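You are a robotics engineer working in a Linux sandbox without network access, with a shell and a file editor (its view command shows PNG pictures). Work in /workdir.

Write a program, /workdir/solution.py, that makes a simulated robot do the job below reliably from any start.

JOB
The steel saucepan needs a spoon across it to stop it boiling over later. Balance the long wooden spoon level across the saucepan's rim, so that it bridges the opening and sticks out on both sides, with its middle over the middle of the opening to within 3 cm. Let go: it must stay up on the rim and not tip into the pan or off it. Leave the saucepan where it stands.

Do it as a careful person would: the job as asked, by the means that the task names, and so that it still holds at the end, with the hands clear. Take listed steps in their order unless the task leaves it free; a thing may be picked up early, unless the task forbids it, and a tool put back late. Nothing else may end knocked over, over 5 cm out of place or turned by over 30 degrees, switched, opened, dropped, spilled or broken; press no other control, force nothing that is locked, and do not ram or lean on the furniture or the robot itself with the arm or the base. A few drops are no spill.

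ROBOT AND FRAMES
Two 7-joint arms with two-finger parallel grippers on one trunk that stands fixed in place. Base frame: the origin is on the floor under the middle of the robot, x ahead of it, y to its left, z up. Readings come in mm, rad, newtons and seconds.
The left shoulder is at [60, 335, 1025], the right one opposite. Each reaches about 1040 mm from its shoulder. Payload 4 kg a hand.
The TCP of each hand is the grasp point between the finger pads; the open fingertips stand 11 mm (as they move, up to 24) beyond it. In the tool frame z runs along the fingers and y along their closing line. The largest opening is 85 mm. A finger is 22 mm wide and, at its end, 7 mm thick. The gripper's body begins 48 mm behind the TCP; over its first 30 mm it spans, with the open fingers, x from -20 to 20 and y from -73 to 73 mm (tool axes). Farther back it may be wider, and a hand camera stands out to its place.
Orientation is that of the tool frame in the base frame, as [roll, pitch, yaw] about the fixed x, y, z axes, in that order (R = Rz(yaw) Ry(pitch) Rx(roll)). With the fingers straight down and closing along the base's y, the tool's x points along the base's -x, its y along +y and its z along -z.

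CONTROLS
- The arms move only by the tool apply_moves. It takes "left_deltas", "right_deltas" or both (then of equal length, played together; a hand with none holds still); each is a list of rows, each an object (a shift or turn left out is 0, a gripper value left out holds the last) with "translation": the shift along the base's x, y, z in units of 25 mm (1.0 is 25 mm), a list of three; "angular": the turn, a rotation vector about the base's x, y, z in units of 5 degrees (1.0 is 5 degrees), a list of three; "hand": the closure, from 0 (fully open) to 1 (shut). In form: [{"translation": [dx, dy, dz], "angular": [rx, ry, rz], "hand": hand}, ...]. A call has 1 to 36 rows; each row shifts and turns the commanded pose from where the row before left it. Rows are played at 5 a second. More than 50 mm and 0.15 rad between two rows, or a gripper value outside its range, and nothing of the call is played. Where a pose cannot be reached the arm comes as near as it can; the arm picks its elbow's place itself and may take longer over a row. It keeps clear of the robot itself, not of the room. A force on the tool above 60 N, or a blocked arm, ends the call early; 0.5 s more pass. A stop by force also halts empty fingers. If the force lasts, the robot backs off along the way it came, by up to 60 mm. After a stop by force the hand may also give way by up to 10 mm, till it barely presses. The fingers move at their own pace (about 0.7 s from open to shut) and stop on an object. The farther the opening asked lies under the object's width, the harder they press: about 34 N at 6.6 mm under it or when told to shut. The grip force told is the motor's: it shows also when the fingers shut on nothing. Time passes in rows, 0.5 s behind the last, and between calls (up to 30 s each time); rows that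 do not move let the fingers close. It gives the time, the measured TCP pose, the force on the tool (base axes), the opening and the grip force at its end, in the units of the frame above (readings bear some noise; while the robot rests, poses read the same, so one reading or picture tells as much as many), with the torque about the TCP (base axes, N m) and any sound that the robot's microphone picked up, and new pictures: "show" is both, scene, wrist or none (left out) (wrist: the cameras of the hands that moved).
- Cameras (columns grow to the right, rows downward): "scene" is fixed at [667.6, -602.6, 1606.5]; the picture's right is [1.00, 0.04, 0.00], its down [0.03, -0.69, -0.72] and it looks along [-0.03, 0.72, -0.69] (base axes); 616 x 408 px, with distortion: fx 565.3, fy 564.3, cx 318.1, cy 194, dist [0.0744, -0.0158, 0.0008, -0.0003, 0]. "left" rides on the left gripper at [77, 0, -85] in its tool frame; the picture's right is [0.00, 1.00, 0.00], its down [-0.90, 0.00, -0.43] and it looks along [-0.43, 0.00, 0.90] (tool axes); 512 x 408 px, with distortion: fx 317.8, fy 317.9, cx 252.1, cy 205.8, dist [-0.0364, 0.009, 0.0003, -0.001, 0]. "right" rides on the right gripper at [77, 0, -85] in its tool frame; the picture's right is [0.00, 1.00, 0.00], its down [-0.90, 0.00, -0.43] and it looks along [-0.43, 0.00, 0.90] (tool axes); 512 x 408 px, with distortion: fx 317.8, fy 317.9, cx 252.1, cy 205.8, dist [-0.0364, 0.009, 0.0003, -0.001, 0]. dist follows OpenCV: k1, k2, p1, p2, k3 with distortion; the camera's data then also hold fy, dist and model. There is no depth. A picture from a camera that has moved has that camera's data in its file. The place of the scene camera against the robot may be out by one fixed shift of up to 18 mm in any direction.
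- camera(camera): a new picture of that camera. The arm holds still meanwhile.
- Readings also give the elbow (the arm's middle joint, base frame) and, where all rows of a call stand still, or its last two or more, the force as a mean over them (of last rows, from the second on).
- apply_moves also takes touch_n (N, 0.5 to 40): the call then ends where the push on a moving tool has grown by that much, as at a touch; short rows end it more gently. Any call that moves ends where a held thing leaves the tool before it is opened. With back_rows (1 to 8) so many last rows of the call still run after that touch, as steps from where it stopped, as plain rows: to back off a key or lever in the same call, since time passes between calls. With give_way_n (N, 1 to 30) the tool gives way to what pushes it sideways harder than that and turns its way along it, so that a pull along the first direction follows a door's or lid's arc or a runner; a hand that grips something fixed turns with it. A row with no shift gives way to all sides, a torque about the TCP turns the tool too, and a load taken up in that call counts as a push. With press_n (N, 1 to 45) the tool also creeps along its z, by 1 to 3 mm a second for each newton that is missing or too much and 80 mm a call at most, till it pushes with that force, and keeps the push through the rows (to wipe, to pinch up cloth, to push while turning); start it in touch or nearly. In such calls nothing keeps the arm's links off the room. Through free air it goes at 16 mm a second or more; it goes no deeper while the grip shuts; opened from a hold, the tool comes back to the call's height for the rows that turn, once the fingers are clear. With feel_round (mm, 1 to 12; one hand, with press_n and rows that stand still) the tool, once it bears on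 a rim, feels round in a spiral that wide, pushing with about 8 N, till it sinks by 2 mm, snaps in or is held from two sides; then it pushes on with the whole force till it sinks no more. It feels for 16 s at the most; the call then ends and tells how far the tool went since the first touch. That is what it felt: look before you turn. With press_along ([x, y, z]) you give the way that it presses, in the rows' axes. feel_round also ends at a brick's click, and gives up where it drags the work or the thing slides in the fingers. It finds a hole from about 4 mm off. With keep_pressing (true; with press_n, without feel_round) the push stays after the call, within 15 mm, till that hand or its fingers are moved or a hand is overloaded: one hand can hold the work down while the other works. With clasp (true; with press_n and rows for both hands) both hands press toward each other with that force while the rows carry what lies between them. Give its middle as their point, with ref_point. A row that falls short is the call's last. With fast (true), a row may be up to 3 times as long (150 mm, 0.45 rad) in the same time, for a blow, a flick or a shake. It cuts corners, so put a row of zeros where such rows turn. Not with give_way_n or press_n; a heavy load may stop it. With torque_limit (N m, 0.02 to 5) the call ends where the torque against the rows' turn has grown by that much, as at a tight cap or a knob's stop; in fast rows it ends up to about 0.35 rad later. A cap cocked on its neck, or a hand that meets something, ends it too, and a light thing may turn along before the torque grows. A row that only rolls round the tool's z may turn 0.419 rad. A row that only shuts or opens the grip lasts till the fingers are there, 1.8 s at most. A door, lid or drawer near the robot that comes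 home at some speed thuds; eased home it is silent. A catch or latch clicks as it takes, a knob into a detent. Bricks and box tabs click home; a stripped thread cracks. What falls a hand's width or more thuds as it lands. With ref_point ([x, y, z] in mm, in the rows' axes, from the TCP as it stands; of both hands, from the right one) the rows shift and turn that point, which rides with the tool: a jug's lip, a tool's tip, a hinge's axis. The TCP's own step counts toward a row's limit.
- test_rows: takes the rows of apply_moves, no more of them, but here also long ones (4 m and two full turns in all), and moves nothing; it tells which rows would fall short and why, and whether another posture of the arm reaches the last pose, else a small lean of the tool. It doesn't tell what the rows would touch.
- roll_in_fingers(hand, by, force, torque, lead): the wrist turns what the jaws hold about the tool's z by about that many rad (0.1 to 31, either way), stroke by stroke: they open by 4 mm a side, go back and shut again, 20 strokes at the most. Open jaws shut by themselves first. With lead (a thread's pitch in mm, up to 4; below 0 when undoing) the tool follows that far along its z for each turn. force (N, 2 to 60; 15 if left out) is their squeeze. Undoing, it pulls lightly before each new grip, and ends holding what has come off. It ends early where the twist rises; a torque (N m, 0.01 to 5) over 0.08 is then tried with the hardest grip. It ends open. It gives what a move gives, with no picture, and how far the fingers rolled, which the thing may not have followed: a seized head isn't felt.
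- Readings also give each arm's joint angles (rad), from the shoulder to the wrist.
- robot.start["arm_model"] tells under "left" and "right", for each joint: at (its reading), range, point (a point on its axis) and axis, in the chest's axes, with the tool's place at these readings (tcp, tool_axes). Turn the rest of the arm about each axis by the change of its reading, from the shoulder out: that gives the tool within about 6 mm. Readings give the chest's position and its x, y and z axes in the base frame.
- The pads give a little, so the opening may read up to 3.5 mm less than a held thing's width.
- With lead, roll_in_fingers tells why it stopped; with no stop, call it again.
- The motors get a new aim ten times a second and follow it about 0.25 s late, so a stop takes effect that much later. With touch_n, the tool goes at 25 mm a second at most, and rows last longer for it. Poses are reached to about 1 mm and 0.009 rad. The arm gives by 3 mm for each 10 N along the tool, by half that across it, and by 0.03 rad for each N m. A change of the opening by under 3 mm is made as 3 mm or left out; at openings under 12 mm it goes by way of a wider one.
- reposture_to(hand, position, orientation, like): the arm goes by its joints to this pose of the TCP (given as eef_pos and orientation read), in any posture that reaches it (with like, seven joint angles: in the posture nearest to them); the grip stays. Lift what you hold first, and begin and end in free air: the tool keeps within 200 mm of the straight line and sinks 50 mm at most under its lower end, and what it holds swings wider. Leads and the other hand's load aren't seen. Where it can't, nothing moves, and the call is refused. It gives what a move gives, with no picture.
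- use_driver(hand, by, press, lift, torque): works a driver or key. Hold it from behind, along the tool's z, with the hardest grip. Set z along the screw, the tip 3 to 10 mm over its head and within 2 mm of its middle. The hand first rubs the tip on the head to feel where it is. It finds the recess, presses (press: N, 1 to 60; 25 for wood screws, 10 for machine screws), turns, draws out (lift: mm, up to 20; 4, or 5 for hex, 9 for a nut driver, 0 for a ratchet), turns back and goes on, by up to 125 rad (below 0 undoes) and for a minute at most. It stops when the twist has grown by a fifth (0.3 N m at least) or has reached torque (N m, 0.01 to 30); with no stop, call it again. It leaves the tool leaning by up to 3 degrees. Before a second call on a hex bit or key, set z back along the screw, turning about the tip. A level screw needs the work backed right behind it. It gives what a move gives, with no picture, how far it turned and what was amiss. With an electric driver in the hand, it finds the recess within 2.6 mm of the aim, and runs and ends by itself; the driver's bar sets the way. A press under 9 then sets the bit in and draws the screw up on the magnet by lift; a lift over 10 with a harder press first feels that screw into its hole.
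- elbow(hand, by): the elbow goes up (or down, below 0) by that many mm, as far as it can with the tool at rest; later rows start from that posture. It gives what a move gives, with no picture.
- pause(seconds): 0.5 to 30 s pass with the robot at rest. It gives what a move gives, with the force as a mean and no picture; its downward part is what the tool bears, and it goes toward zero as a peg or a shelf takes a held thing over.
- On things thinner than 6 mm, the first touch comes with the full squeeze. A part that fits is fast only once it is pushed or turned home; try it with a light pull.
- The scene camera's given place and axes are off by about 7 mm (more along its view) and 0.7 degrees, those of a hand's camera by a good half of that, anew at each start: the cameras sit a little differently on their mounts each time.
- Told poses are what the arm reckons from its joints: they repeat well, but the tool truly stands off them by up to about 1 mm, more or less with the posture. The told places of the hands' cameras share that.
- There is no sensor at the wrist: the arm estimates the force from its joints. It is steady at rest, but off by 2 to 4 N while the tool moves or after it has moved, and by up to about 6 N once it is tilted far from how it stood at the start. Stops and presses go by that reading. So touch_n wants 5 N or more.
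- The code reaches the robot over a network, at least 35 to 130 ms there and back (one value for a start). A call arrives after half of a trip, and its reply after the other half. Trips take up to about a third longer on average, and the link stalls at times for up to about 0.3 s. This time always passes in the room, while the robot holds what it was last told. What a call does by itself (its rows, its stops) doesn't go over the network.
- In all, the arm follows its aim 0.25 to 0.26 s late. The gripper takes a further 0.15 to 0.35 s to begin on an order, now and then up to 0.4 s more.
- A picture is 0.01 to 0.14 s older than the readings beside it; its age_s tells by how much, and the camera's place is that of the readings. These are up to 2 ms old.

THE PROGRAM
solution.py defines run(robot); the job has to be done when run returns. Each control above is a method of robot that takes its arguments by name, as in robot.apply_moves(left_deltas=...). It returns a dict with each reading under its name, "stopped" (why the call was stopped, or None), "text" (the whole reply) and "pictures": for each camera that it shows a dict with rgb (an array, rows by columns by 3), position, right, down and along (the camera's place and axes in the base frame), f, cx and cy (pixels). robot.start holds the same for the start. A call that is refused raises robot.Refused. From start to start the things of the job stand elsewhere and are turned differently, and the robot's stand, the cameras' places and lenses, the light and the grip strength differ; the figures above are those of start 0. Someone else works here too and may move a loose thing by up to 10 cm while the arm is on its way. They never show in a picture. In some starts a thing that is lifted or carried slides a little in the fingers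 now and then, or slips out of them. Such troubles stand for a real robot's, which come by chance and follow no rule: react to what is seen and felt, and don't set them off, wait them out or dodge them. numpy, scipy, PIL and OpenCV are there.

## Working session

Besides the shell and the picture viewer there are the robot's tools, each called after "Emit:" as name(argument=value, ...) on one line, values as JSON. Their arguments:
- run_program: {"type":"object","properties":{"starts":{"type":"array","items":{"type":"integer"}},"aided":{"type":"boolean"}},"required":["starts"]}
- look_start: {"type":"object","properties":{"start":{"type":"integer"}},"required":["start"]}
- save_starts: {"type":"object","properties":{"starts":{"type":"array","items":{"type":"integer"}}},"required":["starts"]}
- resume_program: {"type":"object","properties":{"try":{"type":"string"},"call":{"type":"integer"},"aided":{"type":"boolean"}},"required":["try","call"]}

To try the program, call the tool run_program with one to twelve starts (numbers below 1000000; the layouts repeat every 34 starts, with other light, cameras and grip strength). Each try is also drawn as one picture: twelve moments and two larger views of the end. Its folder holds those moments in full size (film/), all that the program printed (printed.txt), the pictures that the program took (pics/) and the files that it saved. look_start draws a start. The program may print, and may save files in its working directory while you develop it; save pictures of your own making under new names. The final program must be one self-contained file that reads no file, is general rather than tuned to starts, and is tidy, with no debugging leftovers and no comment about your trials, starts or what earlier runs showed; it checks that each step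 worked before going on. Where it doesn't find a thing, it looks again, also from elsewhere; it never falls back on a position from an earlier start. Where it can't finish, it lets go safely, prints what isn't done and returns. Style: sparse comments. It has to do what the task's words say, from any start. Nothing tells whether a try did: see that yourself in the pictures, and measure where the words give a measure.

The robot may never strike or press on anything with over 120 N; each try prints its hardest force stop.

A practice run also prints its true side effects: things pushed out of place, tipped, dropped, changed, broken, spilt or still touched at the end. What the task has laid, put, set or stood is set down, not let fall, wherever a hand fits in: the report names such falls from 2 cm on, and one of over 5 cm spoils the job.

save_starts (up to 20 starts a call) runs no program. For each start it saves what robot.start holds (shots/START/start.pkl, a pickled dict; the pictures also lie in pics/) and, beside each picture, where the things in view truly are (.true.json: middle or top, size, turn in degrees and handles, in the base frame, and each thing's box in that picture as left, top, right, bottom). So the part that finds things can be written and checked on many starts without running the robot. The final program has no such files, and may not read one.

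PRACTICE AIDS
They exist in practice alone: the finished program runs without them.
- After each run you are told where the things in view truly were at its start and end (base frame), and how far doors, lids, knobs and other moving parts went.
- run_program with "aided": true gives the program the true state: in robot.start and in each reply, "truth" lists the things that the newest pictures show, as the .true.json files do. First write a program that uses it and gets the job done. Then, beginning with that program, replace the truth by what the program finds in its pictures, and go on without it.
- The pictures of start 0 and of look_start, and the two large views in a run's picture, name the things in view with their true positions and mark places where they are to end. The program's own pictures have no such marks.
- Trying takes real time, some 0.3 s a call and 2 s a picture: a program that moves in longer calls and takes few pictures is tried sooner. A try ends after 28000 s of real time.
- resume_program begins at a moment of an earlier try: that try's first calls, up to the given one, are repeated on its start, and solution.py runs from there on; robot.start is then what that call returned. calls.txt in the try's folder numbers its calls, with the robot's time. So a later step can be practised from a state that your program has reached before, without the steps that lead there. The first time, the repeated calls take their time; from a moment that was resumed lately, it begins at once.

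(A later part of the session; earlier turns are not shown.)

View /workdir/mine/scene0.png

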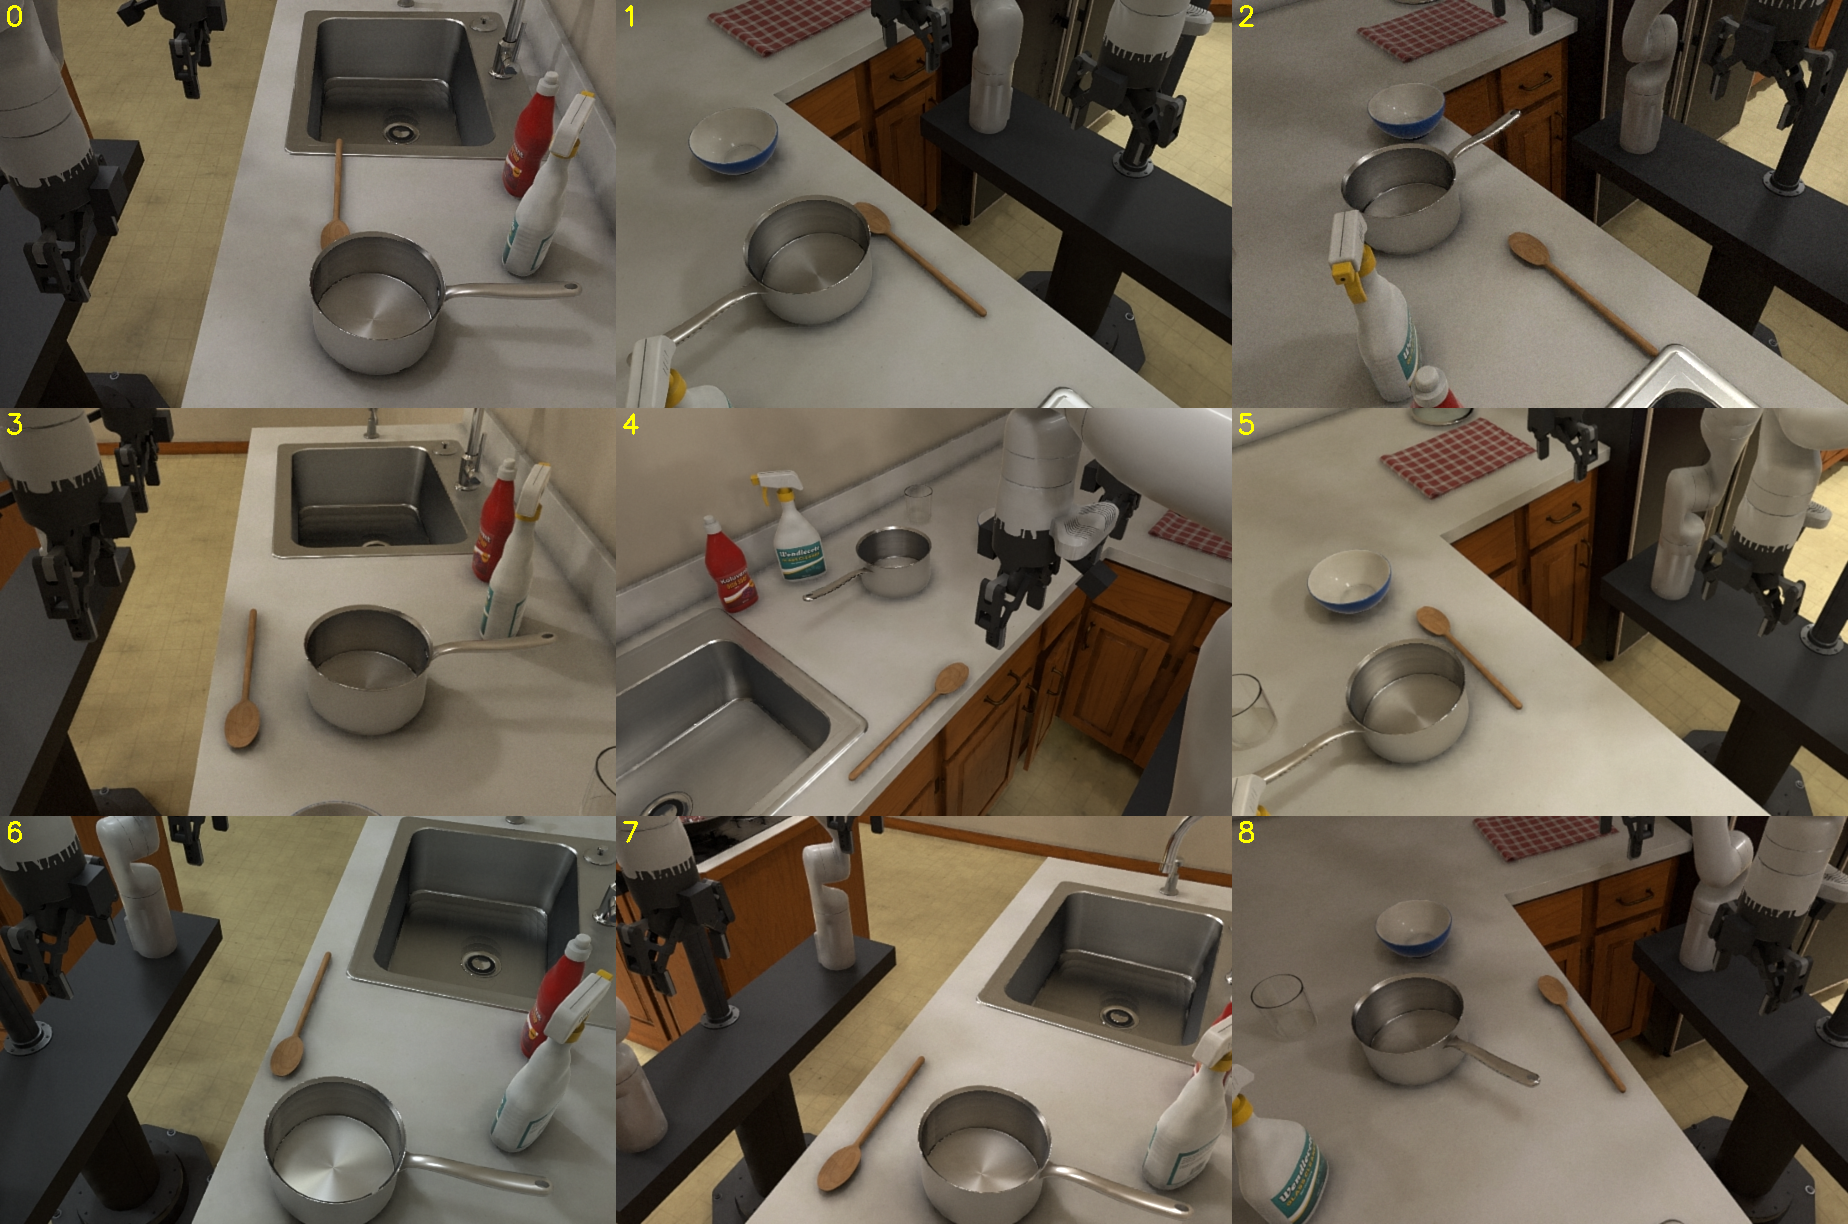

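View /workdir/mine/scene1.png

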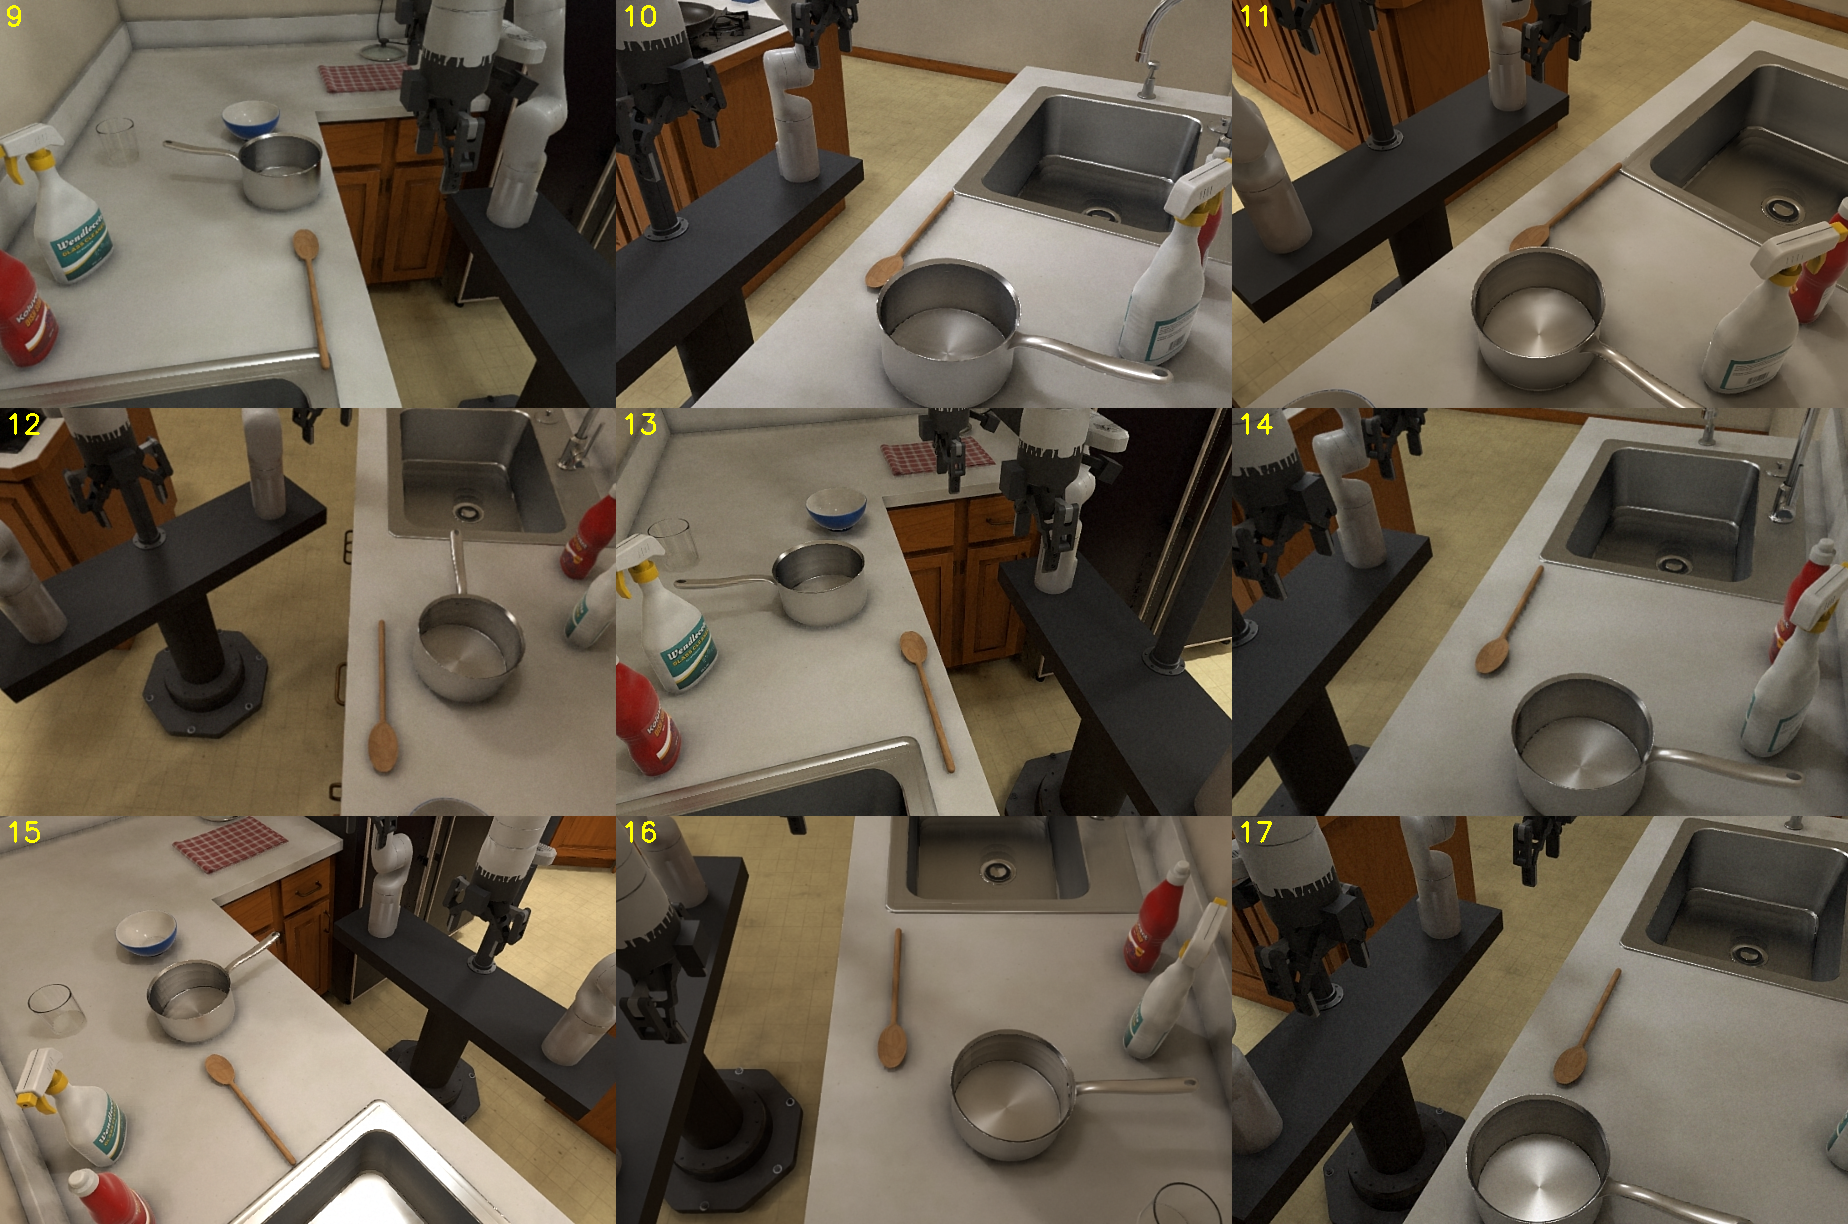

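View /workdir/mine/scene2.png

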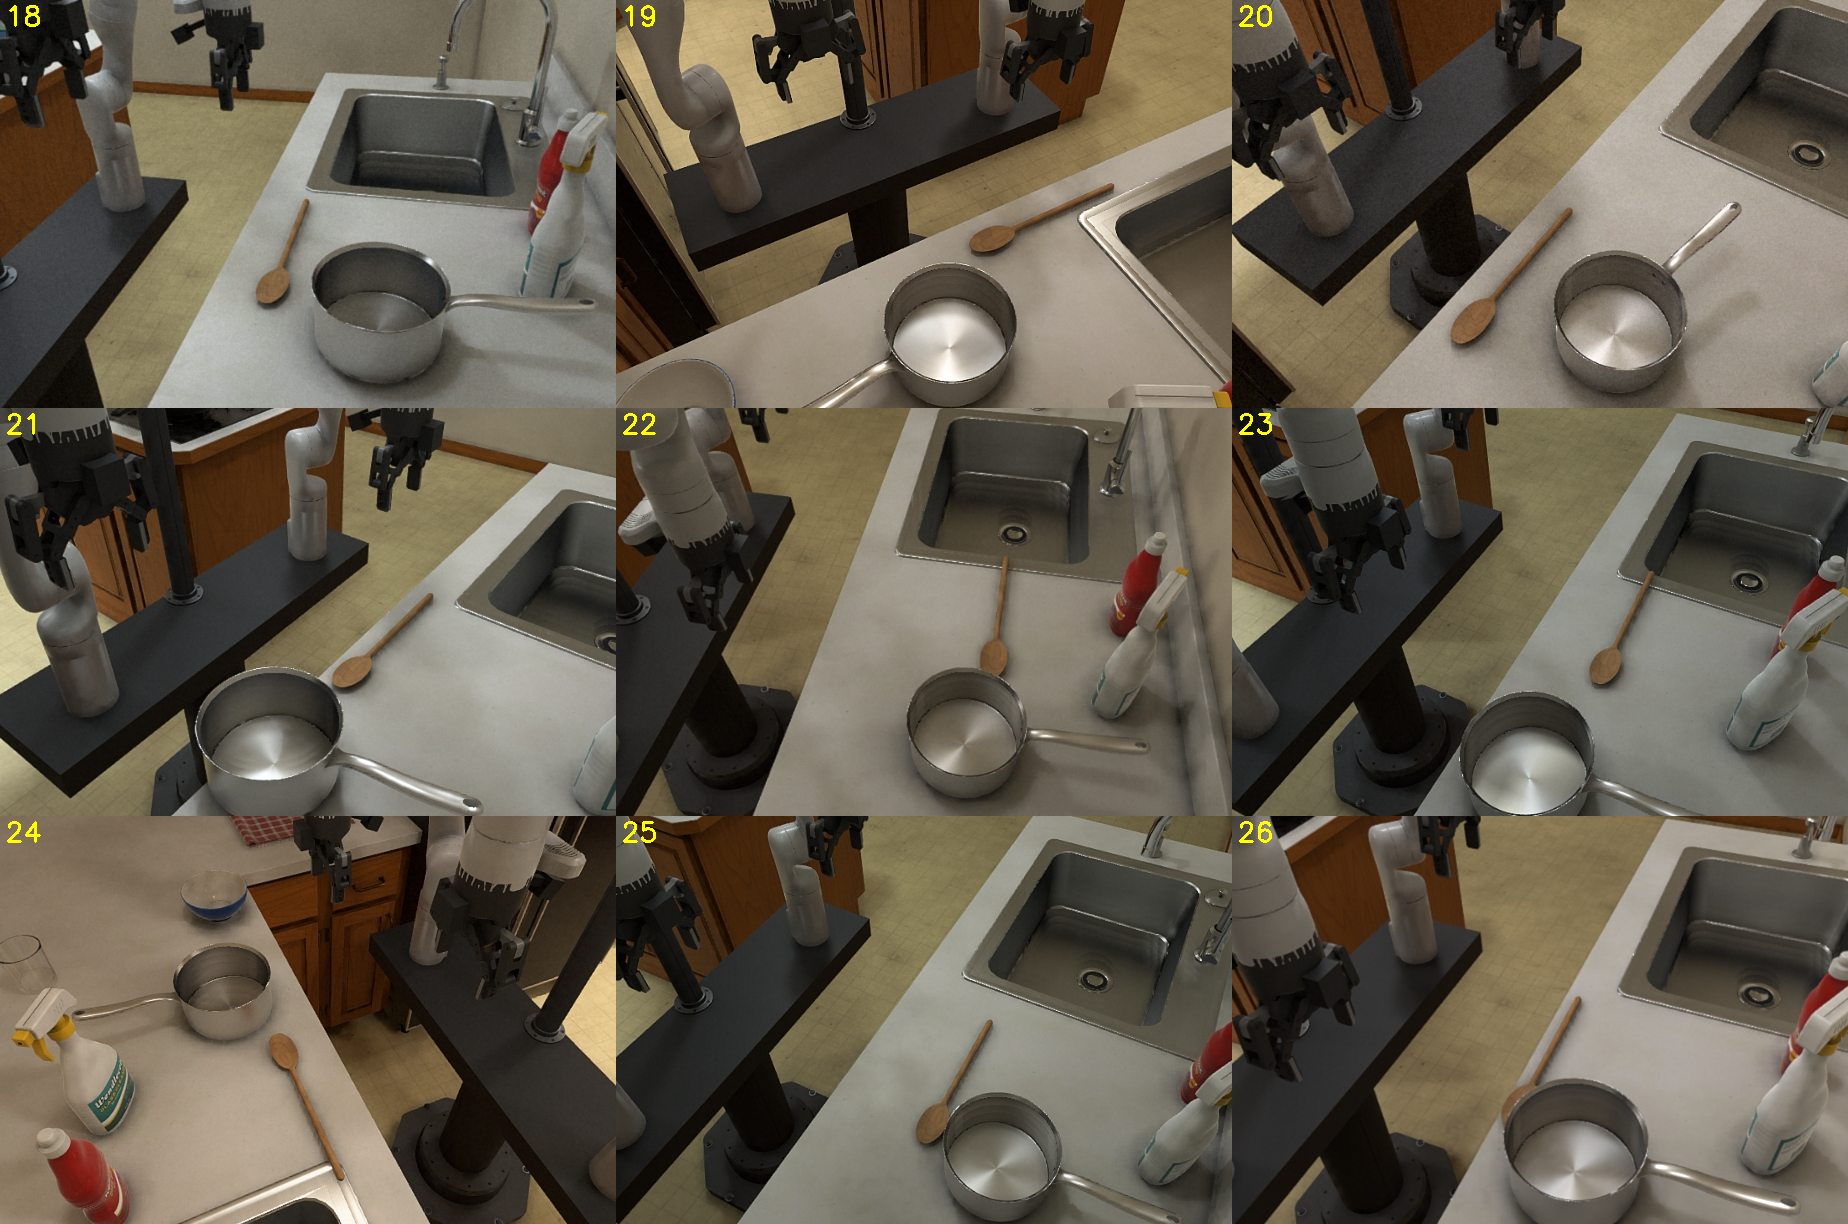

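View /workdir/mine/scene3.png

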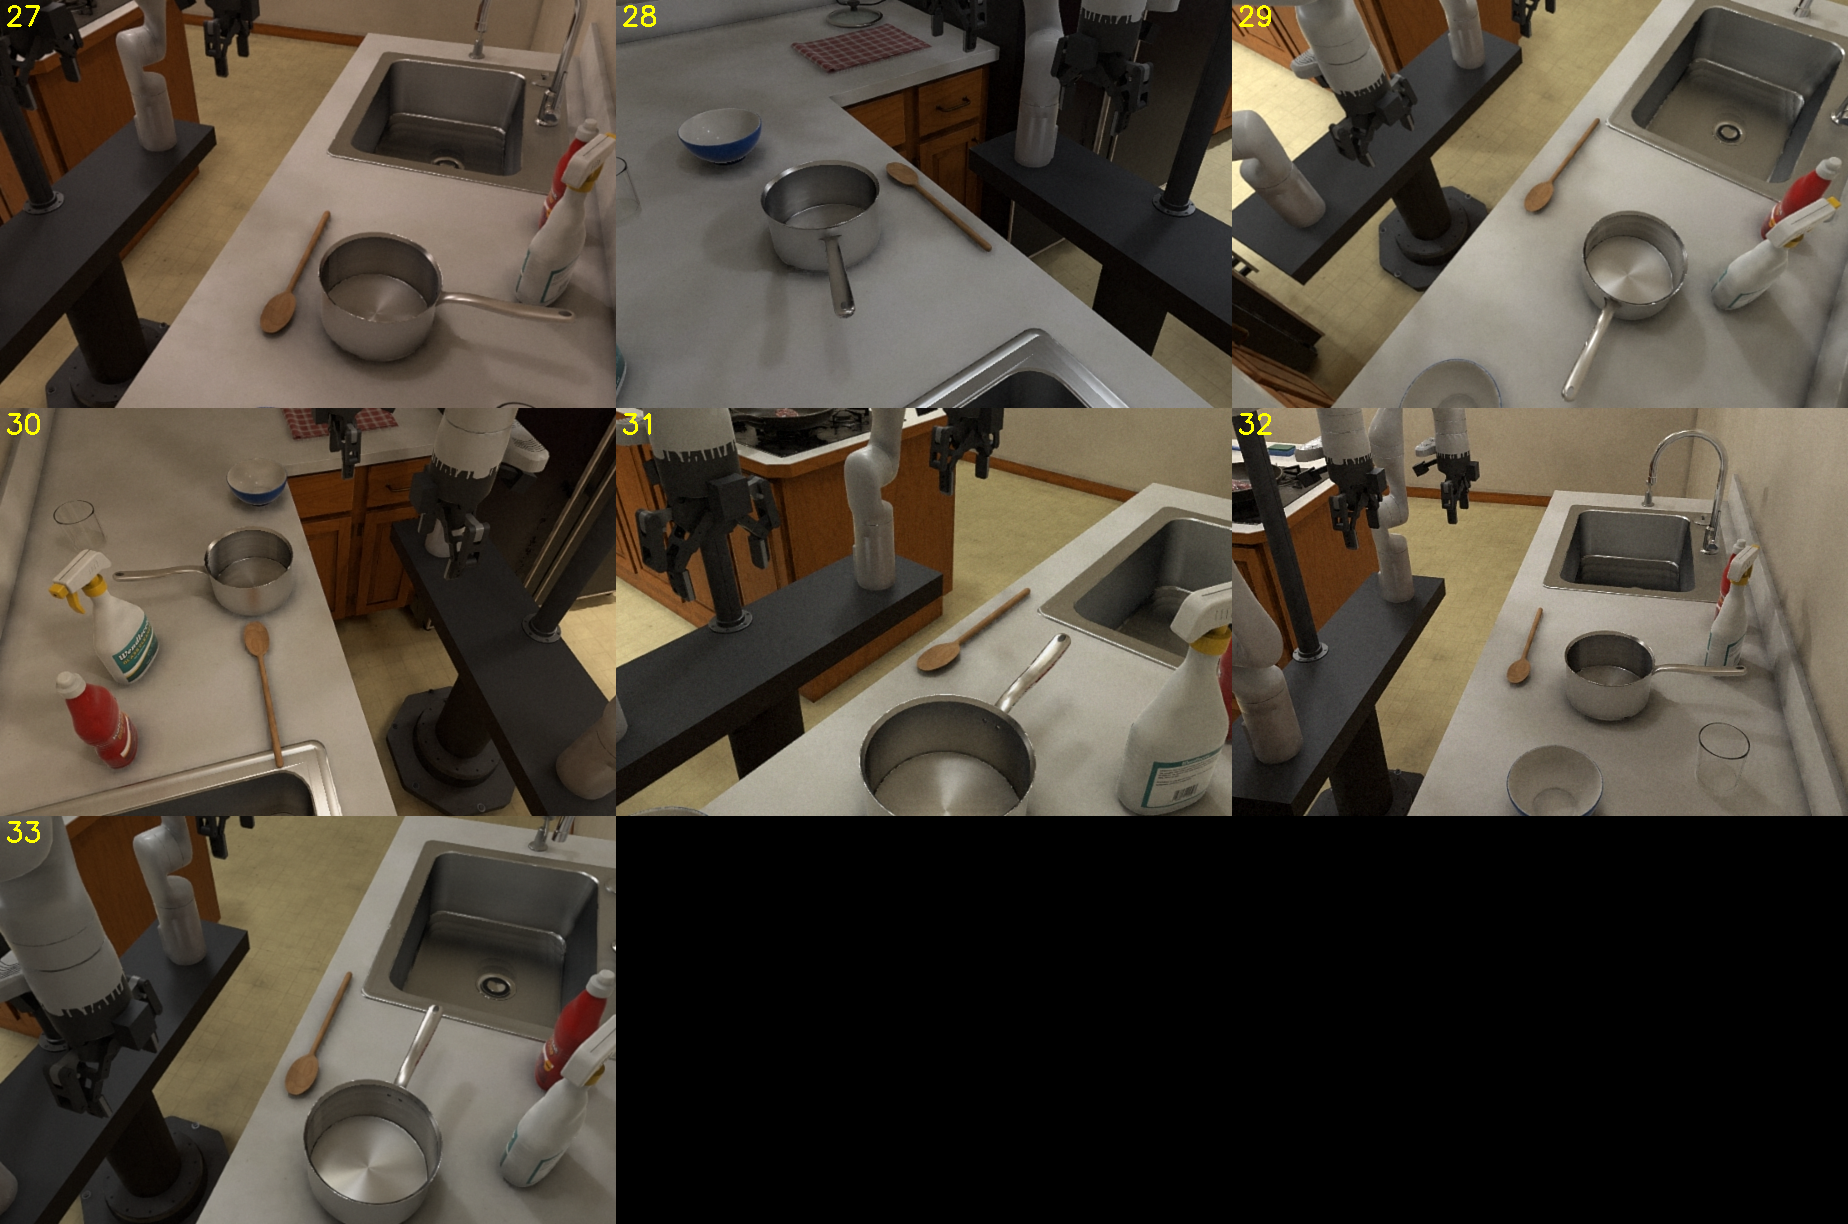

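```bash
cd /workdir; cat > truth.py <<'E'
import json,pickle,numpy as np
def truth(i):
    d={}
    for c in ('scene','left','right'):
        for t in json.load(open(f'shots/{i}/pics/000_{c}.true.json'))['things']:
            d.setdefault(t['name'],dict(t)).setdefault('boxes',{})
            if 'box' in t: d[t['name']]['boxes'][c]=t['box']
    return d
def start(i): return pickle.load(open(f'shots/{i}/start.pkl','rb'))
if __name__=='__main__':
  for i in range(34):
    d=truth(i); s=start(i)
    print(i,'L',s['left_eef_pos'],'R',s['right_eef_pos'],'cam',s['pictures']['scene']['position'],s['chest position'])
    for n,t in d.items(): print('    ',n,t['centre'],t['size'],t['yaw'],t['tilt'],t['foot_top_z'],t.get('handles'),list(t['boxes']))
E
python truth.py
```

```text
0 L [436.9, 143.1, 1130.5] R [399.1, -228.1, 1130.2] cam [ 667.6 -602.6 1606.5] [-0.0, -0.0, 1024.8]
     wooden spoon [656.0, 105.0, 923.0] [299.0, 48.0, 16.0] -90.0 1 [913.0, 933.0] [[656.0, 164.0, 922.0]] ['scene', 'left', 'right']
     saucepan [797.0, -150.0, 963.0] [344.0, 178.0, 97.0] 0.0 0 [914.0, 1011.0] [[907.0, -150.0, 999.0]] ['scene', 'left', 'right']
     cereal bowl [654.0, -450.0, 948.0] [150.0, 148.0, 68.0] -180.0 0 [914.0, 982.0] None ['right']
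1 L [361.4, 101.9, 1161.2] R [401.4, -225.0, 1154.3] cam [ 904.1  320.7 1673.1] [0.2, -0.1, 1024.7]
     wooden spoon [551.0, -68.0, 922.0] [299.0, 48.0, 16.0] -90.0 0 [914.0, 930.0] [[551.0, -9.0, 920.0]] ['scene', 'left', 'right']
     saucepan [765.0, -150.0, 963.0] [344.0, 178.0, 97.0] 0.0 0 [914.0, 1011.0] [[874.0, -150.0, 999.0]] ['scene', 'left', 'right']
     cereal bowl [622.0, -450.0, 948.0] [150.0, 148.0, 68.0] 180.0 0 [914.0, 982.0] None ['scene', 'right']
2 L [372.6, 52.1, 1183.0] R [409.8, -357.0, 1176.0] cam [ 937.6  286.4 1571.5] [-0.0, -0.1, 1024.8]
     wooden spoon [592.0, -31.0, 923.0] [299.0, 48.0, 16.0] -90.0 1 [913.0, 932.0] [[592.0, 29.0, 922.0]] ['scene', 'left', 'right']
     saucepan [604.0, -339.0, 963.0] [344.0, 178.0, 97.0] -179.0 0 [914.0, 1011.0] [[494.0, -342.0, 999.0]] ['scene', 'left', 'right']
     cereal bowl [546.0, -550.0, 948.0] [150.0, 148.0, 68.0] 180.0 0 [914.0, 982.0] None ['scene', 'right']
3 L [375.7, -20.7, 1130.1] R [403.7, -363.6, 1173.5] cam [ 609.5 -832.8 1523.4] [-0.1, 0.1, 1024.9]
     wooden spoon [525.0, -204.0, 922.0] [299.0, 48.0, 16.0] -90.0 0 [914.0, 930.0] [[525.0, -145.0, 920.0]] ['scene', 'left', 'right']
     saucepan [783.0, -250.0, 963.0] [344.0, 178.0, 97.0] 0.0 0 [914.0, 1011.0] [[892.0, -250.0, 999.0]] ['scene', 'left', 'right']
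     cereal bowl [640.0, -550.0, 948.0] [150.0, 148.0, 68.0] 180.0 0 [914.0, 982.0] None ['scene', 'right']
4 L [357.2, 117.5, 1206.2] R [351.1, -134.0, 1191.2] cam [ 173.8  487.8 1581.5] [0.1, 0.0, 1024.7]
     wooden spoon [505.0, 160.0, 922.0] [299.0, 48.0, 16.0] -90.0 0 [914.0, 930.0] [[506.0, 219.0, 920.0]] ['scene', 'left', 'right']
     saucepan [817.0, -38.0, 963.0] [344.0, 178.0, 97.0] 90.0 0 [914.0, 1011.0] [[816.0, 71.0, 999.0]] ['scene', 'left', 'right']
5 L [375.4, -24.5, 1130.4] R [359.8, -406.9, 1179.0] cam [ 935.2  198.2 1725.6] [0.1, 0.0, 1024.8]
     wooden spoon [625.0, -360.0, 922.0] [299.0, 48.0, 16.0] -90.0 0 [914.0, 930.0] [[625.0, -301.0, 920.0]] ['scene', 'left', 'right']
     saucepan [843.0, -316.0, 963.0] [344.0, 178.0, 97.0] 0.0 0 [914.0, 1011.0] [[953.0, -316.0, 999.0]] ['scene', 'right']
6 L [365.2, 88.8, 1208.8] R [332.0, -177.1, 1206.9] cam [ 710.9 -557.  1636.1] [-0.0, 0.1, 1024.8]
     wooden spoon [508.0, 71.0, 922.0] [299.0, 48.0, 16.0] -90.0 0 [914.0, 930.0] [[508.0, 130.0, 920.0]] ['scene', 'left', 'right']
     saucepan [709.0, -200.0, 963.0] [344.0, 178.0, 97.0] 0.0 0 [914.0, 1011.0] [[818.0, -200.0, 999.0]] ['scene', 'left', 'right']
7 L [373.6, 44.4, 1250.1] R [339.1, -310.2, 1197.2] cam [ 894.1 -713.6 1616. ] [0.1, -0.0, 1024.7]
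     wooden spoon [538.0, -224.0, 922.0] [299.0, 48.0, 16.0] -90.0 0 [914.0, 930.0] [[538.0, -165.0, 920.0]] ['scene', 'left', 'right']
     saucepan [807.0, -250.0, 963.0] [344.0, 178.0, 97.0] 0.0 0 [914.0, 1011.0] [[916.0, -250.0, 999.0]] ['scene', 'left', 'right']
8 L [371.4, 55.9, 1130.1] R [366.8, -277.9, 1176.4] cam [ 825.6  391.5 1637.4] [0.0, -0.1, 1025.0]
     wooden spoon [513.0, -129.0, 922.0] [299.0, 48.0, 16.0] -90.0 0 [914.0, 930.0] [[513.0, -70.0, 920.0]] ['scene', 'left', 'right']
     saucepan [739.0, -153.0, 963.0] [344.0, 178.0, 97.0] 119.0 0 [914.0, 1011.0] [[686.0, -58.0, 999.0]] ['scene', 'left', 'right']
9 L [456.5, 55.4, 1182.8] R [371.7, -270.0, 1184.8] cam [ 669.7  513.4 1491.7] [0.2, 0.1, 1024.6]
     wooden spoon [611.0, 9.0, 923.0] [299.0, 48.0, 16.0] -90.0 1 [913.0, 933.0] [[611.0, 68.0, 922.0]] ['scene', 'left', 'right']
     saucepan [721.0, -320.0, 963.0] [344.0, 178.0, 97.0] -16.0 0 [914.0, 1011.0] [[826.0, -351.0, 999.0]] ['scene', 'left', 'right']
10 L [366.8, 83.6, 1184.8] R [382.4, -255.3, 1164.8] cam [ 909.1 -668.1 1498.9] [0.0, -0.0, 1024.8]
     wooden spoon [561.0, 11.0, 922.0] [299.0, 48.0, 16.0] -90.0 0 [914.0, 930.0] [[561.0, 70.0, 920.0]] ['scene', 'left', 'right']
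     saucepan [797.0, -200.0, 963.0] [344.0, 178.0, 97.0] 0.0 0 [914.0, 1011.0] [[907.0, -200.0, 999.0]] ['scene', 'left', 'right']
     cereal bowl [654.0, -500.0, 948.0] [150.0, 148.0, 68.0] -180.0 0 [914.0, 982.0] None ['right']
11 L [456.6, 59.7, 1130.8] R [304.2, -220.4, 1241.8] cam [ 985.5 -581.  1618.3] [-0.1, -0.2, 1024.8]
     wooden spoon [559.0, -20.0, 923.0] [299.0, 48.0, 16.0] -90.0 1 [913.0, 933.0] [[559.0, 39.0, 922.0]] ['scene', 'left', 'right']
     saucepan [771.0, -250.0, 963.0] [344.0, 178.0, 97.0] 0.0 0 [914.0, 1011.0] [[880.0, -250.0, 999.0]] ['scene', 'left', 'right']
12 L [370.3, 273.3, 1172.0] R [357.2, -117.9, 1184.1] cam [ 996.9 -274.2 1689.1] [-0.1, 0.0, 1024.7]
     wooden spoon [750.0, 75.0, 922.0] [299.0, 48.0, 16.0] -45.0 0 [914.0, 930.0] [[708.0, 117.0, 920.0]] ['scene', 'left', 'right']
     saucepan [742.0, 283.0, 963.0] [344.0, 178.0, 97.0] 135.0 0 [914.0, 1011.0] [[665.0, 360.0, 999.0]] ['scene', 'left', 'right']
13 L [362.0, 102.1, 1190.7] R [383.2, -253.5, 1130.6] cam [ 627.6  606.5 1556.4] [0.2, -0.2, 1024.8]
     wooden spoon [515.0, 97.0, 922.0] [299.0, 48.0, 16.0] -90.0 0 [914.0, 930.0] [[515.0, 156.0, 920.0]] ['scene', 'left', 'right']
     saucepan [743.0, -200.0, 963.0] [344.0, 178.0, 97.0] 0.0 0 [914.0, 1011.0] [[852.0, -200.0, 999.0]] ['scene', 'left', 'right']
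     cereal bowl [600.0, -500.0, 948.0] [150.0, 148.0, 68.0] 180.0 0 [914.0, 982.0] None ['scene', 'right']
14 L [360.4, 105.9, 1155.4] R [405.2, -216.1, 1173.4] cam [ 860.7 -657.5 1585.5] [-0.1, 0.2, 1024.9]
     wooden spoon [570.0, 44.0, 922.0] [299.0, 48.0, 16.0] -90.0 0 [914.0, 930.0] [[570.0, 103.0, 920.0]] ['scene', 'left', 'right']
     saucepan [843.0, -220.0, 963.0] [344.0, 178.0, 97.0] 0.0 0 [914.0, 1011.0] [[953.0, -220.0, 999.0]] ['scene', 'left', 'right']
15 L [355.5, 123.2, 1169.7] R [311.0, -212.2, 1212.6] cam [ 945.8  371.9 1672.7] [-0.0, -0.0, 1024.8]
     wooden spoon [818.0, 16.0, 922.0] [299.0, 48.0, 16.0] -90.0 0 [914.0, 930.0] [[818.0, 75.0, 921.0]] ['scene', 'left', 'right']
     saucepan [692.0, -266.0, 963.0] [344.0, 178.0, 97.0] -175.0 0 [914.0, 1011.0] [[583.0, -275.0, 999.0]] ['scene', 'left', 'right']
16 L [457.9, 41.1, 1213.2] R [363.1, -282.9, 1190.8] cam [ 650.8 -638.4 1725.5] [-0.0, 0.1, 1024.8]
     wooden spoon [579.0, -79.0, 922.0] [299.0, 48.0, 16.0] -90.0 0 [914.0, 930.0] [[579.0, -20.0, 920.0]] ['scene', 'left', 'right']
     saucepan [843.0, -294.0, 963.0] [344.0, 178.0, 97.0] 0.0 0 [914.0, 1011.0] [[952.0, -294.0, 999.0]] ['scene', 'left', 'right']
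17 L [455.7, 62.3, 1161.6] R [349.4, -298.7, 1179.6] cam [ 764.9 -651.  1617.5] [-0.1, -0.2, 1024.8]
     wooden spoon [578.0, -4.0, 922.0] [299.0, 48.0, 16.0] -90.0 0 [914.0, 930.0] [[578.0, 55.0, 920.0]] ['scene', 'left', 'right']
     saucepan [697.0, -322.0, 963.0] [344.0, 178.0, 97.0] 0.0 0 [914.0, 1011.0] [[806.0, -321.0, 999.0]] ['scene', 'left', 'right']
18 L [446.6, 110.0, 1130.4] R [326.2, -188.4, 1220.5] cam [ 751.  -764.8 1477.9] [-0.1, -0.0, 1024.8]
     wooden spoon [565.0, -25.0, 922.0] [299.0, 48.0, 16.0] -90.0 0 [914.0, 930.0] [[565.0, 34.0, 920.0]] ['scene', 'left', 'right']
     saucepan [811.0, -200.0, 963.0] [344.0, 178.0, 97.0] 0.0 0 [914.0, 1011.0] [[920.0, -200.0, 999.0]] ['scene', 'left', 'right']
19 L [435.3, 147.0, 1130.5] R [332.0, -176.9, 1182.8] cam [ 983.6 -345.7 1701. ] [0.0, -0.0, 1024.9]
     wooden spoon [530.0, 122.0, 922.0] [299.0, 48.0, 16.0] -90.0 0 [914.0, 930.0] [[531.0, 181.0, 920.0]] ['scene', 'left', 'right']
     saucepan [676.0, -227.0, 963.0] [344.0, 178.0, 97.0] -83.0 0 [914.0, 1011.0] [[690.0, -335.0, 999.0]] ['scene', 'left', 'right']
20 L [374.9, -37.4, 1130.8] R [335.8, -427.4, 1203.8] cam [ 844.4 -647.5 1696.9] [0.1, 0.1, 1024.7]
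     wooden spoon [526.0, -288.0, 922.0] [299.0, 48.0, 16.0] -90.0 0 [914.0, 930.0] [[526.0, -229.0, 920.0]] ['scene', 'left', 'right']
     saucepan [726.0, -213.0, 963.0] [344.0, 178.0, 97.0] 77.0 0 [914.0, 1011.0] [[751.0, -107.0, 999.0]] ['scene', 'left', 'right']
21 L [456.0, 59.7, 1130.1] R [361.3, -406.1, 1206.5] cam [ 846.9 -681.5 1541. ] [0.1, -0.2, 1024.9]
     wooden spoon [510.0, -30.0, 922.0] [299.0, 48.0, 16.0] -90.0 0 [914.0, 930.0] [[510.0, 29.0, 920.0]] ['scene', 'left', 'right']
     saucepan [605.0, -328.0, 963.0] [344.0, 178.0, 97.0] 8.0 0 [914.0, 1011.0] [[714.0, -312.0, 999.0]] ['scene', 'right']
     cereal bowl [581.0, -550.0, 948.0] [150.0, 148.0, 68.0] 180.0 0 [914.0, 982.0] None ['right']
22 L [359.1, 110.4, 1211.3] R [404.2, -220.7, 1130.2] cam [ 782.8 -667.2 1720.3] [-0.0, -0.0, 1024.7]
     wooden spoon [789.0, -5.0, 923.0] [299.0, 48.0, 16.0] -90.0 1 [913.0, 933.0] [[789.0, 54.0, 922.0]] ['scene', 'left', 'right']
     saucepan [843.0, -285.0, 963.0] [344.0, 178.0, 97.0] 0.0 0 [914.0, 1011.0] [[953.0, -285.0, 999.0]] ['scene', 'left', 'right']
23 L [365.8, 87.2, 1214.5] R [396.7, -232.8, 1161.3] cam [ 815.4 -583.5 1648.6] [-0.0, 0.0, 1025.1]
     wooden spoon [668.0, 52.0, 923.0] [299.0, 48.0, 16.0] -90.0 1 [913.0, 933.0] [[668.0, 111.0, 922.0]] ['scene', 'left', 'right']
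     saucepan [724.0, -287.0, 963.0] [344.0, 178.0, 97.0] 1.0 0 [914.0, 1011.0] [[833.0, -286.0, 999.0]] ['scene', 'left', 'right']
     cereal bowl [619.0, -500.0, 948.0] [150.0, 148.0, 68.0] -180.0 0 [914.0, 982.0] None ['right']
24 L [359.3, 112.0, 1207.3] R [401.0, -224.2, 1130.3] cam [ 691.3  442.5 1643.1] [0.1, -0.1, 1025.0]
     wooden spoon [561.0, 56.0, 923.0] [299.0, 48.0, 16.0] -90.0 1 [913.0, 933.0] [[561.0, 115.0, 922.0]] ['scene', 'left', 'right']
     saucepan [705.0, -200.0, 963.0] [344.0, 178.0, 97.0] 0.0 0 [914.0, 1011.0] [[815.0, -200.0, 999.0]] ['scene', 'left', 'right']
     cereal bowl [562.0, -500.0, 948.0] [150.0, 148.0, 68.0] -180.0 0 [914.0, 982.0] None ['scene', 'right']
25 L [350.6, 134.9, 1202.6] R [304.3, -221.1, 1233.0] cam [ 862.8 -537.1 1772.3] [0.0, -0.1, 1024.7]
     wooden spoon [661.0, -18.0, 922.0] [299.0, 48.0, 16.0] -90.0 0 [914.0, 930.0] [[661.0, 41.0, 920.0]] ['scene', 'left', 'right']
     saucepan [872.0, -150.0, 963.0] [344.0, 178.0, 97.0] 0.0 0 [914.0, 1011.0] [[981.0, -150.0, 999.0]] ['scene', 'left', 'right']
26 L [368.3, 78.4, 1188.3] R [372.0, -270.7, 1130.3] cam [ 786.9 -593.6 1612.8] [0.2, -0.0, 1024.8]
     wooden spoon [546.0, -20.0, 922.0] [299.0, 48.0, 16.0] -90.0 0 [914.0, 930.0] [[546.0, 39.0, 920.0]] ['scene', 'left', 'right']
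     saucepan [739.0, -200.0, 963.0] [344.0, 178.0, 97.0] 0.0 0 [914.0, 1011.0] [[849.0, -200.0, 999.0]] ['scene', 'left', 'right']
     cereal bowl [596.0, -500.0, 948.0] [150.0, 148.0, 68.0] -180.0 0 [914.0, 982.0] None ['right']
27 L [456.0, 61.4, 1158.7] R [306.8, -217.1, 1210.9] cam [ 891.2 -778.9 1572.5] [-0.1, -0.1, 1024.8]
     wooden spoon [668.0, -174.0, 922.0] [299.0, 48.0, 16.0] -90.0 0 [914.0, 930.0] [[668.0, -115.0, 920.0]] ['scene', 'left', 'right']
     saucepan [893.0, -235.0, 963.0] [344.0, 178.0, 97.0] 0.0 0 [914.0, 1011.0] [[1002.0, -235.0, 999.0]] ['scene', 'left', 'right']
28 L [372.0, 56.7, 1130.1] R [388.9, -244.4, 1155.9] cam [ 945.6  487.5 1493.5] [-0.0, -0.0, 1024.9]
     wooden spoon [510.0, -128.0, 922.0] [299.0, 48.0, 16.0] -90.0 0 [914.0, 930.0] [[510.0, -69.0, 920.0]] ['scene', 'left', 'right']
     saucepan [728.0, -82.0, 963.0] [344.0, 178.0, 97.0] 71.0 0 [914.0, 1011.0] [[764.0, 21.0, 999.0]] ['scene', 'left', 'right']
29 L [428.5, 165.1, 1130.4] R [393.7, -236.8, 1130.2] cam [ 873.2 -508.5 1717.7] [0.1, 0.0, 1024.7]
     wooden spoon [587.0, 22.0, 922.0] [299.0, 48.0, 16.0] -90.0 0 [914.0, 930.0] [[587.0, 81.0, 920.0]] ['scene', 'left', 'right']
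     saucepan [826.0, -227.0, 963.0] [344.0, 178.0, 97.0] -86.0 0 [914.0, 1011.0] [[833.0, -336.0, 999.0]] ['scene', 'left', 'right']
     cereal bowl [702.0, -500.0, 948.0] [150.0, 148.0, 68.0] -180.0 0 [914.0, 982.0] None ['scene']
30 L [359.6, 110.4, 1210.6] R [411.1, -207.1, 1159.9] cam [ 623.3  501.7 1645.5] [0.1, -0.0, 1024.6]
     wooden spoon [628.0, 103.0, 923.0] [299.0, 48.0, 16.0] -90.0 1 [913.0, 933.0] [[629.0, 162.0, 922.0]] ['scene', 'left', 'right']
     saucepan [696.0, -150.0, 963.0] [344.0, 178.0, 97.0] 0.0 0 [914.0, 1011.0] [[805.0, -150.0, 999.0]] ['scene', 'left', 'right']
     cereal bowl [553.0, -450.0, 948.0] [150.0, 148.0, 68.0] 180.0 0 [914.0, 982.0] None ['scene', 'right']
31 L [423.4, 181.1, 1130.7] R [396.1, -232.0, 1130.3] cam [ 922.  -519.6 1456.5] [-0.2, -0.1, 1024.6]
     wooden spoon [510.0, 119.0, 922.0] [299.0, 48.0, 16.0] -90.0 0 [914.0, 930.0] [[510.0, 178.0, 920.0]] ['scene', 'left', 'right']
     saucepan [682.0, -109.0, 963.0] [344.0, 178.0, 97.0] 91.0 0 [914.0, 1011.0] [[680.0, 0.0, 999.0]] ['scene', 'left', 'right']
     cereal bowl [552.0, -450.0, 948.0] [150.0, 148.0, 68.0] -180.0 0 [914.0, 982.0] None ['scene', 'right']
32 L [368.3, 78.6, 1156.0] R [292.6, -236.8, 1237.3] cam [  792.6 -1129.5  1689.9] [-0.2, 0.0, 1024.8]
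     wooden spoon [570.0, -96.0, 922.0] [299.0, 48.0, 16.0] -90.0 0 [914.0, 930.0] [[570.0, -37.0, 920.0]] ['scene', 'left', 'right']
     saucepan [843.0, -230.0, 963.0] [344.0, 178.0, 97.0] 0.0 0 [914.0, 1011.0] [[952.0, -230.0, 999.0]] ['scene', 'left', 'right']
33 L [350.7, 136.5, 1217.2] R [390.5, -242.7, 1130.5] cam [ 708.1 -490.3 1617.2] [0.1, 0.3, 1024.7]
     wooden spoon [518.0, 67.0, 922.0] [299.0, 48.0, 16.0] -90.0 0 [914.0, 930.0] [[518.0, 126.0, 920.0]] ['scene', 'left', 'right']
     saucepan [673.0, -74.0, 963.0] [344.0, 178.0, 97.0] 82.0 0 [914.0, 1011.0] [[688.0, 34.0, 999.0]] ['scene', 'left', 'right']
     cereal bowl [573.0, -500.0, 948.0] [150.0, 148.0, 68.0] 180.0 0 [914.0, 982.0] None ['right']
```

```bash
cd /workdir; cat > solution.py <<'E'
import numpy as np
from scipy.spatial.transform import Rotation as Rot

def down(yaw):
    c,s=np.cos(yaw),np.sin(yaw)
    return np.array([[c,s,0],[s,-c,0],[0,0,-1.]])

class A:
    def __init__(s,robot): s.r=robot; s.last=dict(robot.start)
    def pose(s,h): return np.array(s.last[h+'_eef_pos']),Rot.from_euler('xyz',s.last[h+'_orientation']).as_matrix()
    def go(s,h,p,R=None,hand=None,step=35,**kw):
        p0,R0=s.pose(h)
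        rv=np.zeros(3) if R is None else Rot.from_matrix(R@R0.T).as_rotvec()
        d=np.array(p)-p0
        n=int(max(1,np.ceil(np.linalg.norm(d)/step),np.ceil(np.linalg.norm(rv)/0.13)))
        row={'translation':list(d/n/25),'angular':list(np.degrees(rv)/n/5)}
        if hand is not None: row['hand']=hand
        r=s.r.apply_moves(**{h+'_deltas':[row]*n},**kw)
        s.last.update(r)
        print('go',np.round(p,1),'\n',r['text'])
        return r

def run(robot):
    a=A(robot)
    T={t['name']:t for t in robot.start['truth']} if isinstance(robot.start['truth'],list) else None
    print(robot.start['truth'])
    sp=T['wooden spoon']; pan=T['saucepan']
    c=np.array(sp['centre']); yaw=np.radians(sp['yaw']); u=np.array([np.cos(yaw),np.sin(yaw),0])
    py=np.radians(pan['yaw']); pc=np.array(pan['centre'])-83*np.array([np.cos(py),np.sin(py),0])
    h='left'
    R=down(yaw)
    print(robot.test_rows(left_deltas=[{'translation':[4,0,0],'angular':[0,0,18]}]))
    print(robot.test_rows(left_deltas=[{'translation':[4,0,0],'angular':[0,0,-18]}]))
    a.go(h,[c[0],c[1],1200],R,show='both')
    a.go(h,[c[0],c[1],1100],R,show='wrist')
    g=c+15*u
    a.go(h,[g[0],g[1],1010],R,hand=0.5,show='wrist')
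    a.go(h,[g[0],g[1],950],R,show='wrist')
    a.go(h,[g[0],g[1],925],R,step=3,touch_n=6,show='wrist')
    p,_=a.pose(h)
    a.go(h,p+[0,0,6],R)
    p,_=a.pose(h)
    a.go(h,p,R,hand=1,show='both')
    a.go(h,p+[0,0,30],R,show='both')
    a.go(h,p+[0,0,160],R,show='both')
    t=pc+15*u
    a.go(h,[t[0],t[1],1100],R,show='both')
    a.go(h,[t[0],t[1],1050],R,show='both')
    a.go(h,[t[0],t[1],1015],R,step=2,touch_n=5,show='both')
    p,_=a.pose(h)
    a.go(h,p,R,hand=0.6,show='both')
    a.go(h,p+[0,0,60],R,show='both')
    a.go(h,p+[0,0,160],R,hand=0,show='both')
    print(robot.pause(seconds=3)['text'])
    r=robot.camera(camera='scene'); print(r.keys(), r['text'])
E
```

```text
(no output)
```

Emit:
run_program(starts=[0], aided=true)

```text
start 0: the program crashed; ended at 16 s after 14 calls; force stops 0; side effects: wooden spoon is still touched; picture: runs/003_start0/film.png
truly, at the start (base frame, mm): wooden spoon middle [656.0, 105.0, 923.0], turned -90.0 degrees; saucepan middle [797.0, -150.0, 963.0], turned 0.0 degrees; cereal bowl middle [654.0, -450.0, 948.0], turned -180.0 degrees
truly, at the end (base frame, mm): wooden spoon middle [655.0, 96.0, 1050.0], turned -89.0 degrees; saucepan middle [797.0, -150.0, 963.0], turned 0.0 degrees; spray bottle middle [954.0, -10.0, 1049.0], turned -120.0 degrees; dish soap middle [974.0, 150.0, 1026.0], turned -90.0 degrees; towel drawer middle [687.0, -95.0, 760.0], slid to 0.0 (shut 0.0, open 400.0); cereal bowl middle [654.0, -450.0, 948.0], turned -180.0 degrees
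truly, parts that move: towel drawer slides from 0 (shut) to 400 (open) mm: 0 at the start, 0 to 0 on the way, 0 at the end
 -1.566]
left_ft_force: [1.4, 1.4, -1.2]
left_moment: [-0.12, 0.37, 0.0]
left_width: 11.2
left_grip_force: 33.2
left_joint angles: [0.387, 1.056, 0.037, 0.019, -0.037, 2.063, 1.176]
left_elbow: [401.0, 195.9, 1231.9]
left hand out of reach, approached as far as the arm can: row 1 (row 1: joint 4, 6 at its end (1 is at the shoulder); short by 28.0 mm and 0.0 rad)
right_eef_pos: [399.2, -228.1, 1130.2]
right_orientation: [-3.14, 0.0, -3.14]
right_ft_force: [0.5, 0.8, -0.9]
right_moment: [-0.1, 0.08, 0.01]
right_width: 85.1
right_grip_force: 0.0
right_joint angles: [-0.529, 0.195, -1.007, 1.464, 0.166, 1.573, 2.672]
right_elbow: [121.9, -376.1, 1439.1]
left joints allow a turn about the tool's z of: [1.745, -4.189]
chest position: [-0.0, -0.0, 1024.8]
chest axes: [[1.0, 0.0, 0.0], [0.0, 1.0, 0.0], [0.0, 0.0, 1.0]]
go [ 714. -165. 1050.] 
 time_s: 16.1
left_eef_pos: [655.6, 81.2, 1069.6]
left_orientation: [-3.136, -0.002, -1.564]
left_ft_force: [1.8, 1.3, -0.7]
left_moment: [-0.17, 0.41, -0.05]
left_width: 11.2
left_grip_force: 32.9
left_joint angles: [0.394, 1.051, 0.054, 0.038, -0.052, 2.047, 1.173]
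left_elbow: [398.9, 193.8, 1233.9]
left hand out of reach, approached as far as the arm can: row 1 (row 1: joint 4, 6 at its end (1 is at the shoulder); short by 28.0 mm and 0.0 rad)
right_eef_pos: [399.1, -228.1, 1130.3]
right_orientation: [-3.14, 0.0, -3.14]
right_ft_force: [0.5, 0.8, -0.8]
right_moment: [-0.1, 0.07, 0.01]
right_width: 85.1
right_grip_force: 0.0
right_joint angles: [-0.529, 0.195, -1.007, 1.464, 0.166, 1.573, 2.672]
right_elbow: [121.9, -376.1, 1439.1]
left joints allow a turn about the tool's z of: [1.745, -4.189]
chest position: [-0.0, -0.0, 1024.8]
chest axes: [[1.0, 0.0, 0.0], [0.0, 1.0, 0.0], [0.0, 0.0, 1.0]]
Traceback (most recent call last):
  File "solution.py", line 49, in run
    a.go(h,[t[0],t[1],1015],R,step=2,touch_n=5,show='both')
    ~~~~^^^^^^^^^^^^^^^^^^^^^^^^^^^^^^^^^^^^^^^^^^^^^^^^^^^
  File "solution.py", line 18, in go
    r=s.r.apply_moves(**{h+'_deltas':[row]*n},**kw)
Refused: the rows must be a list of 1 to 36 entries
```

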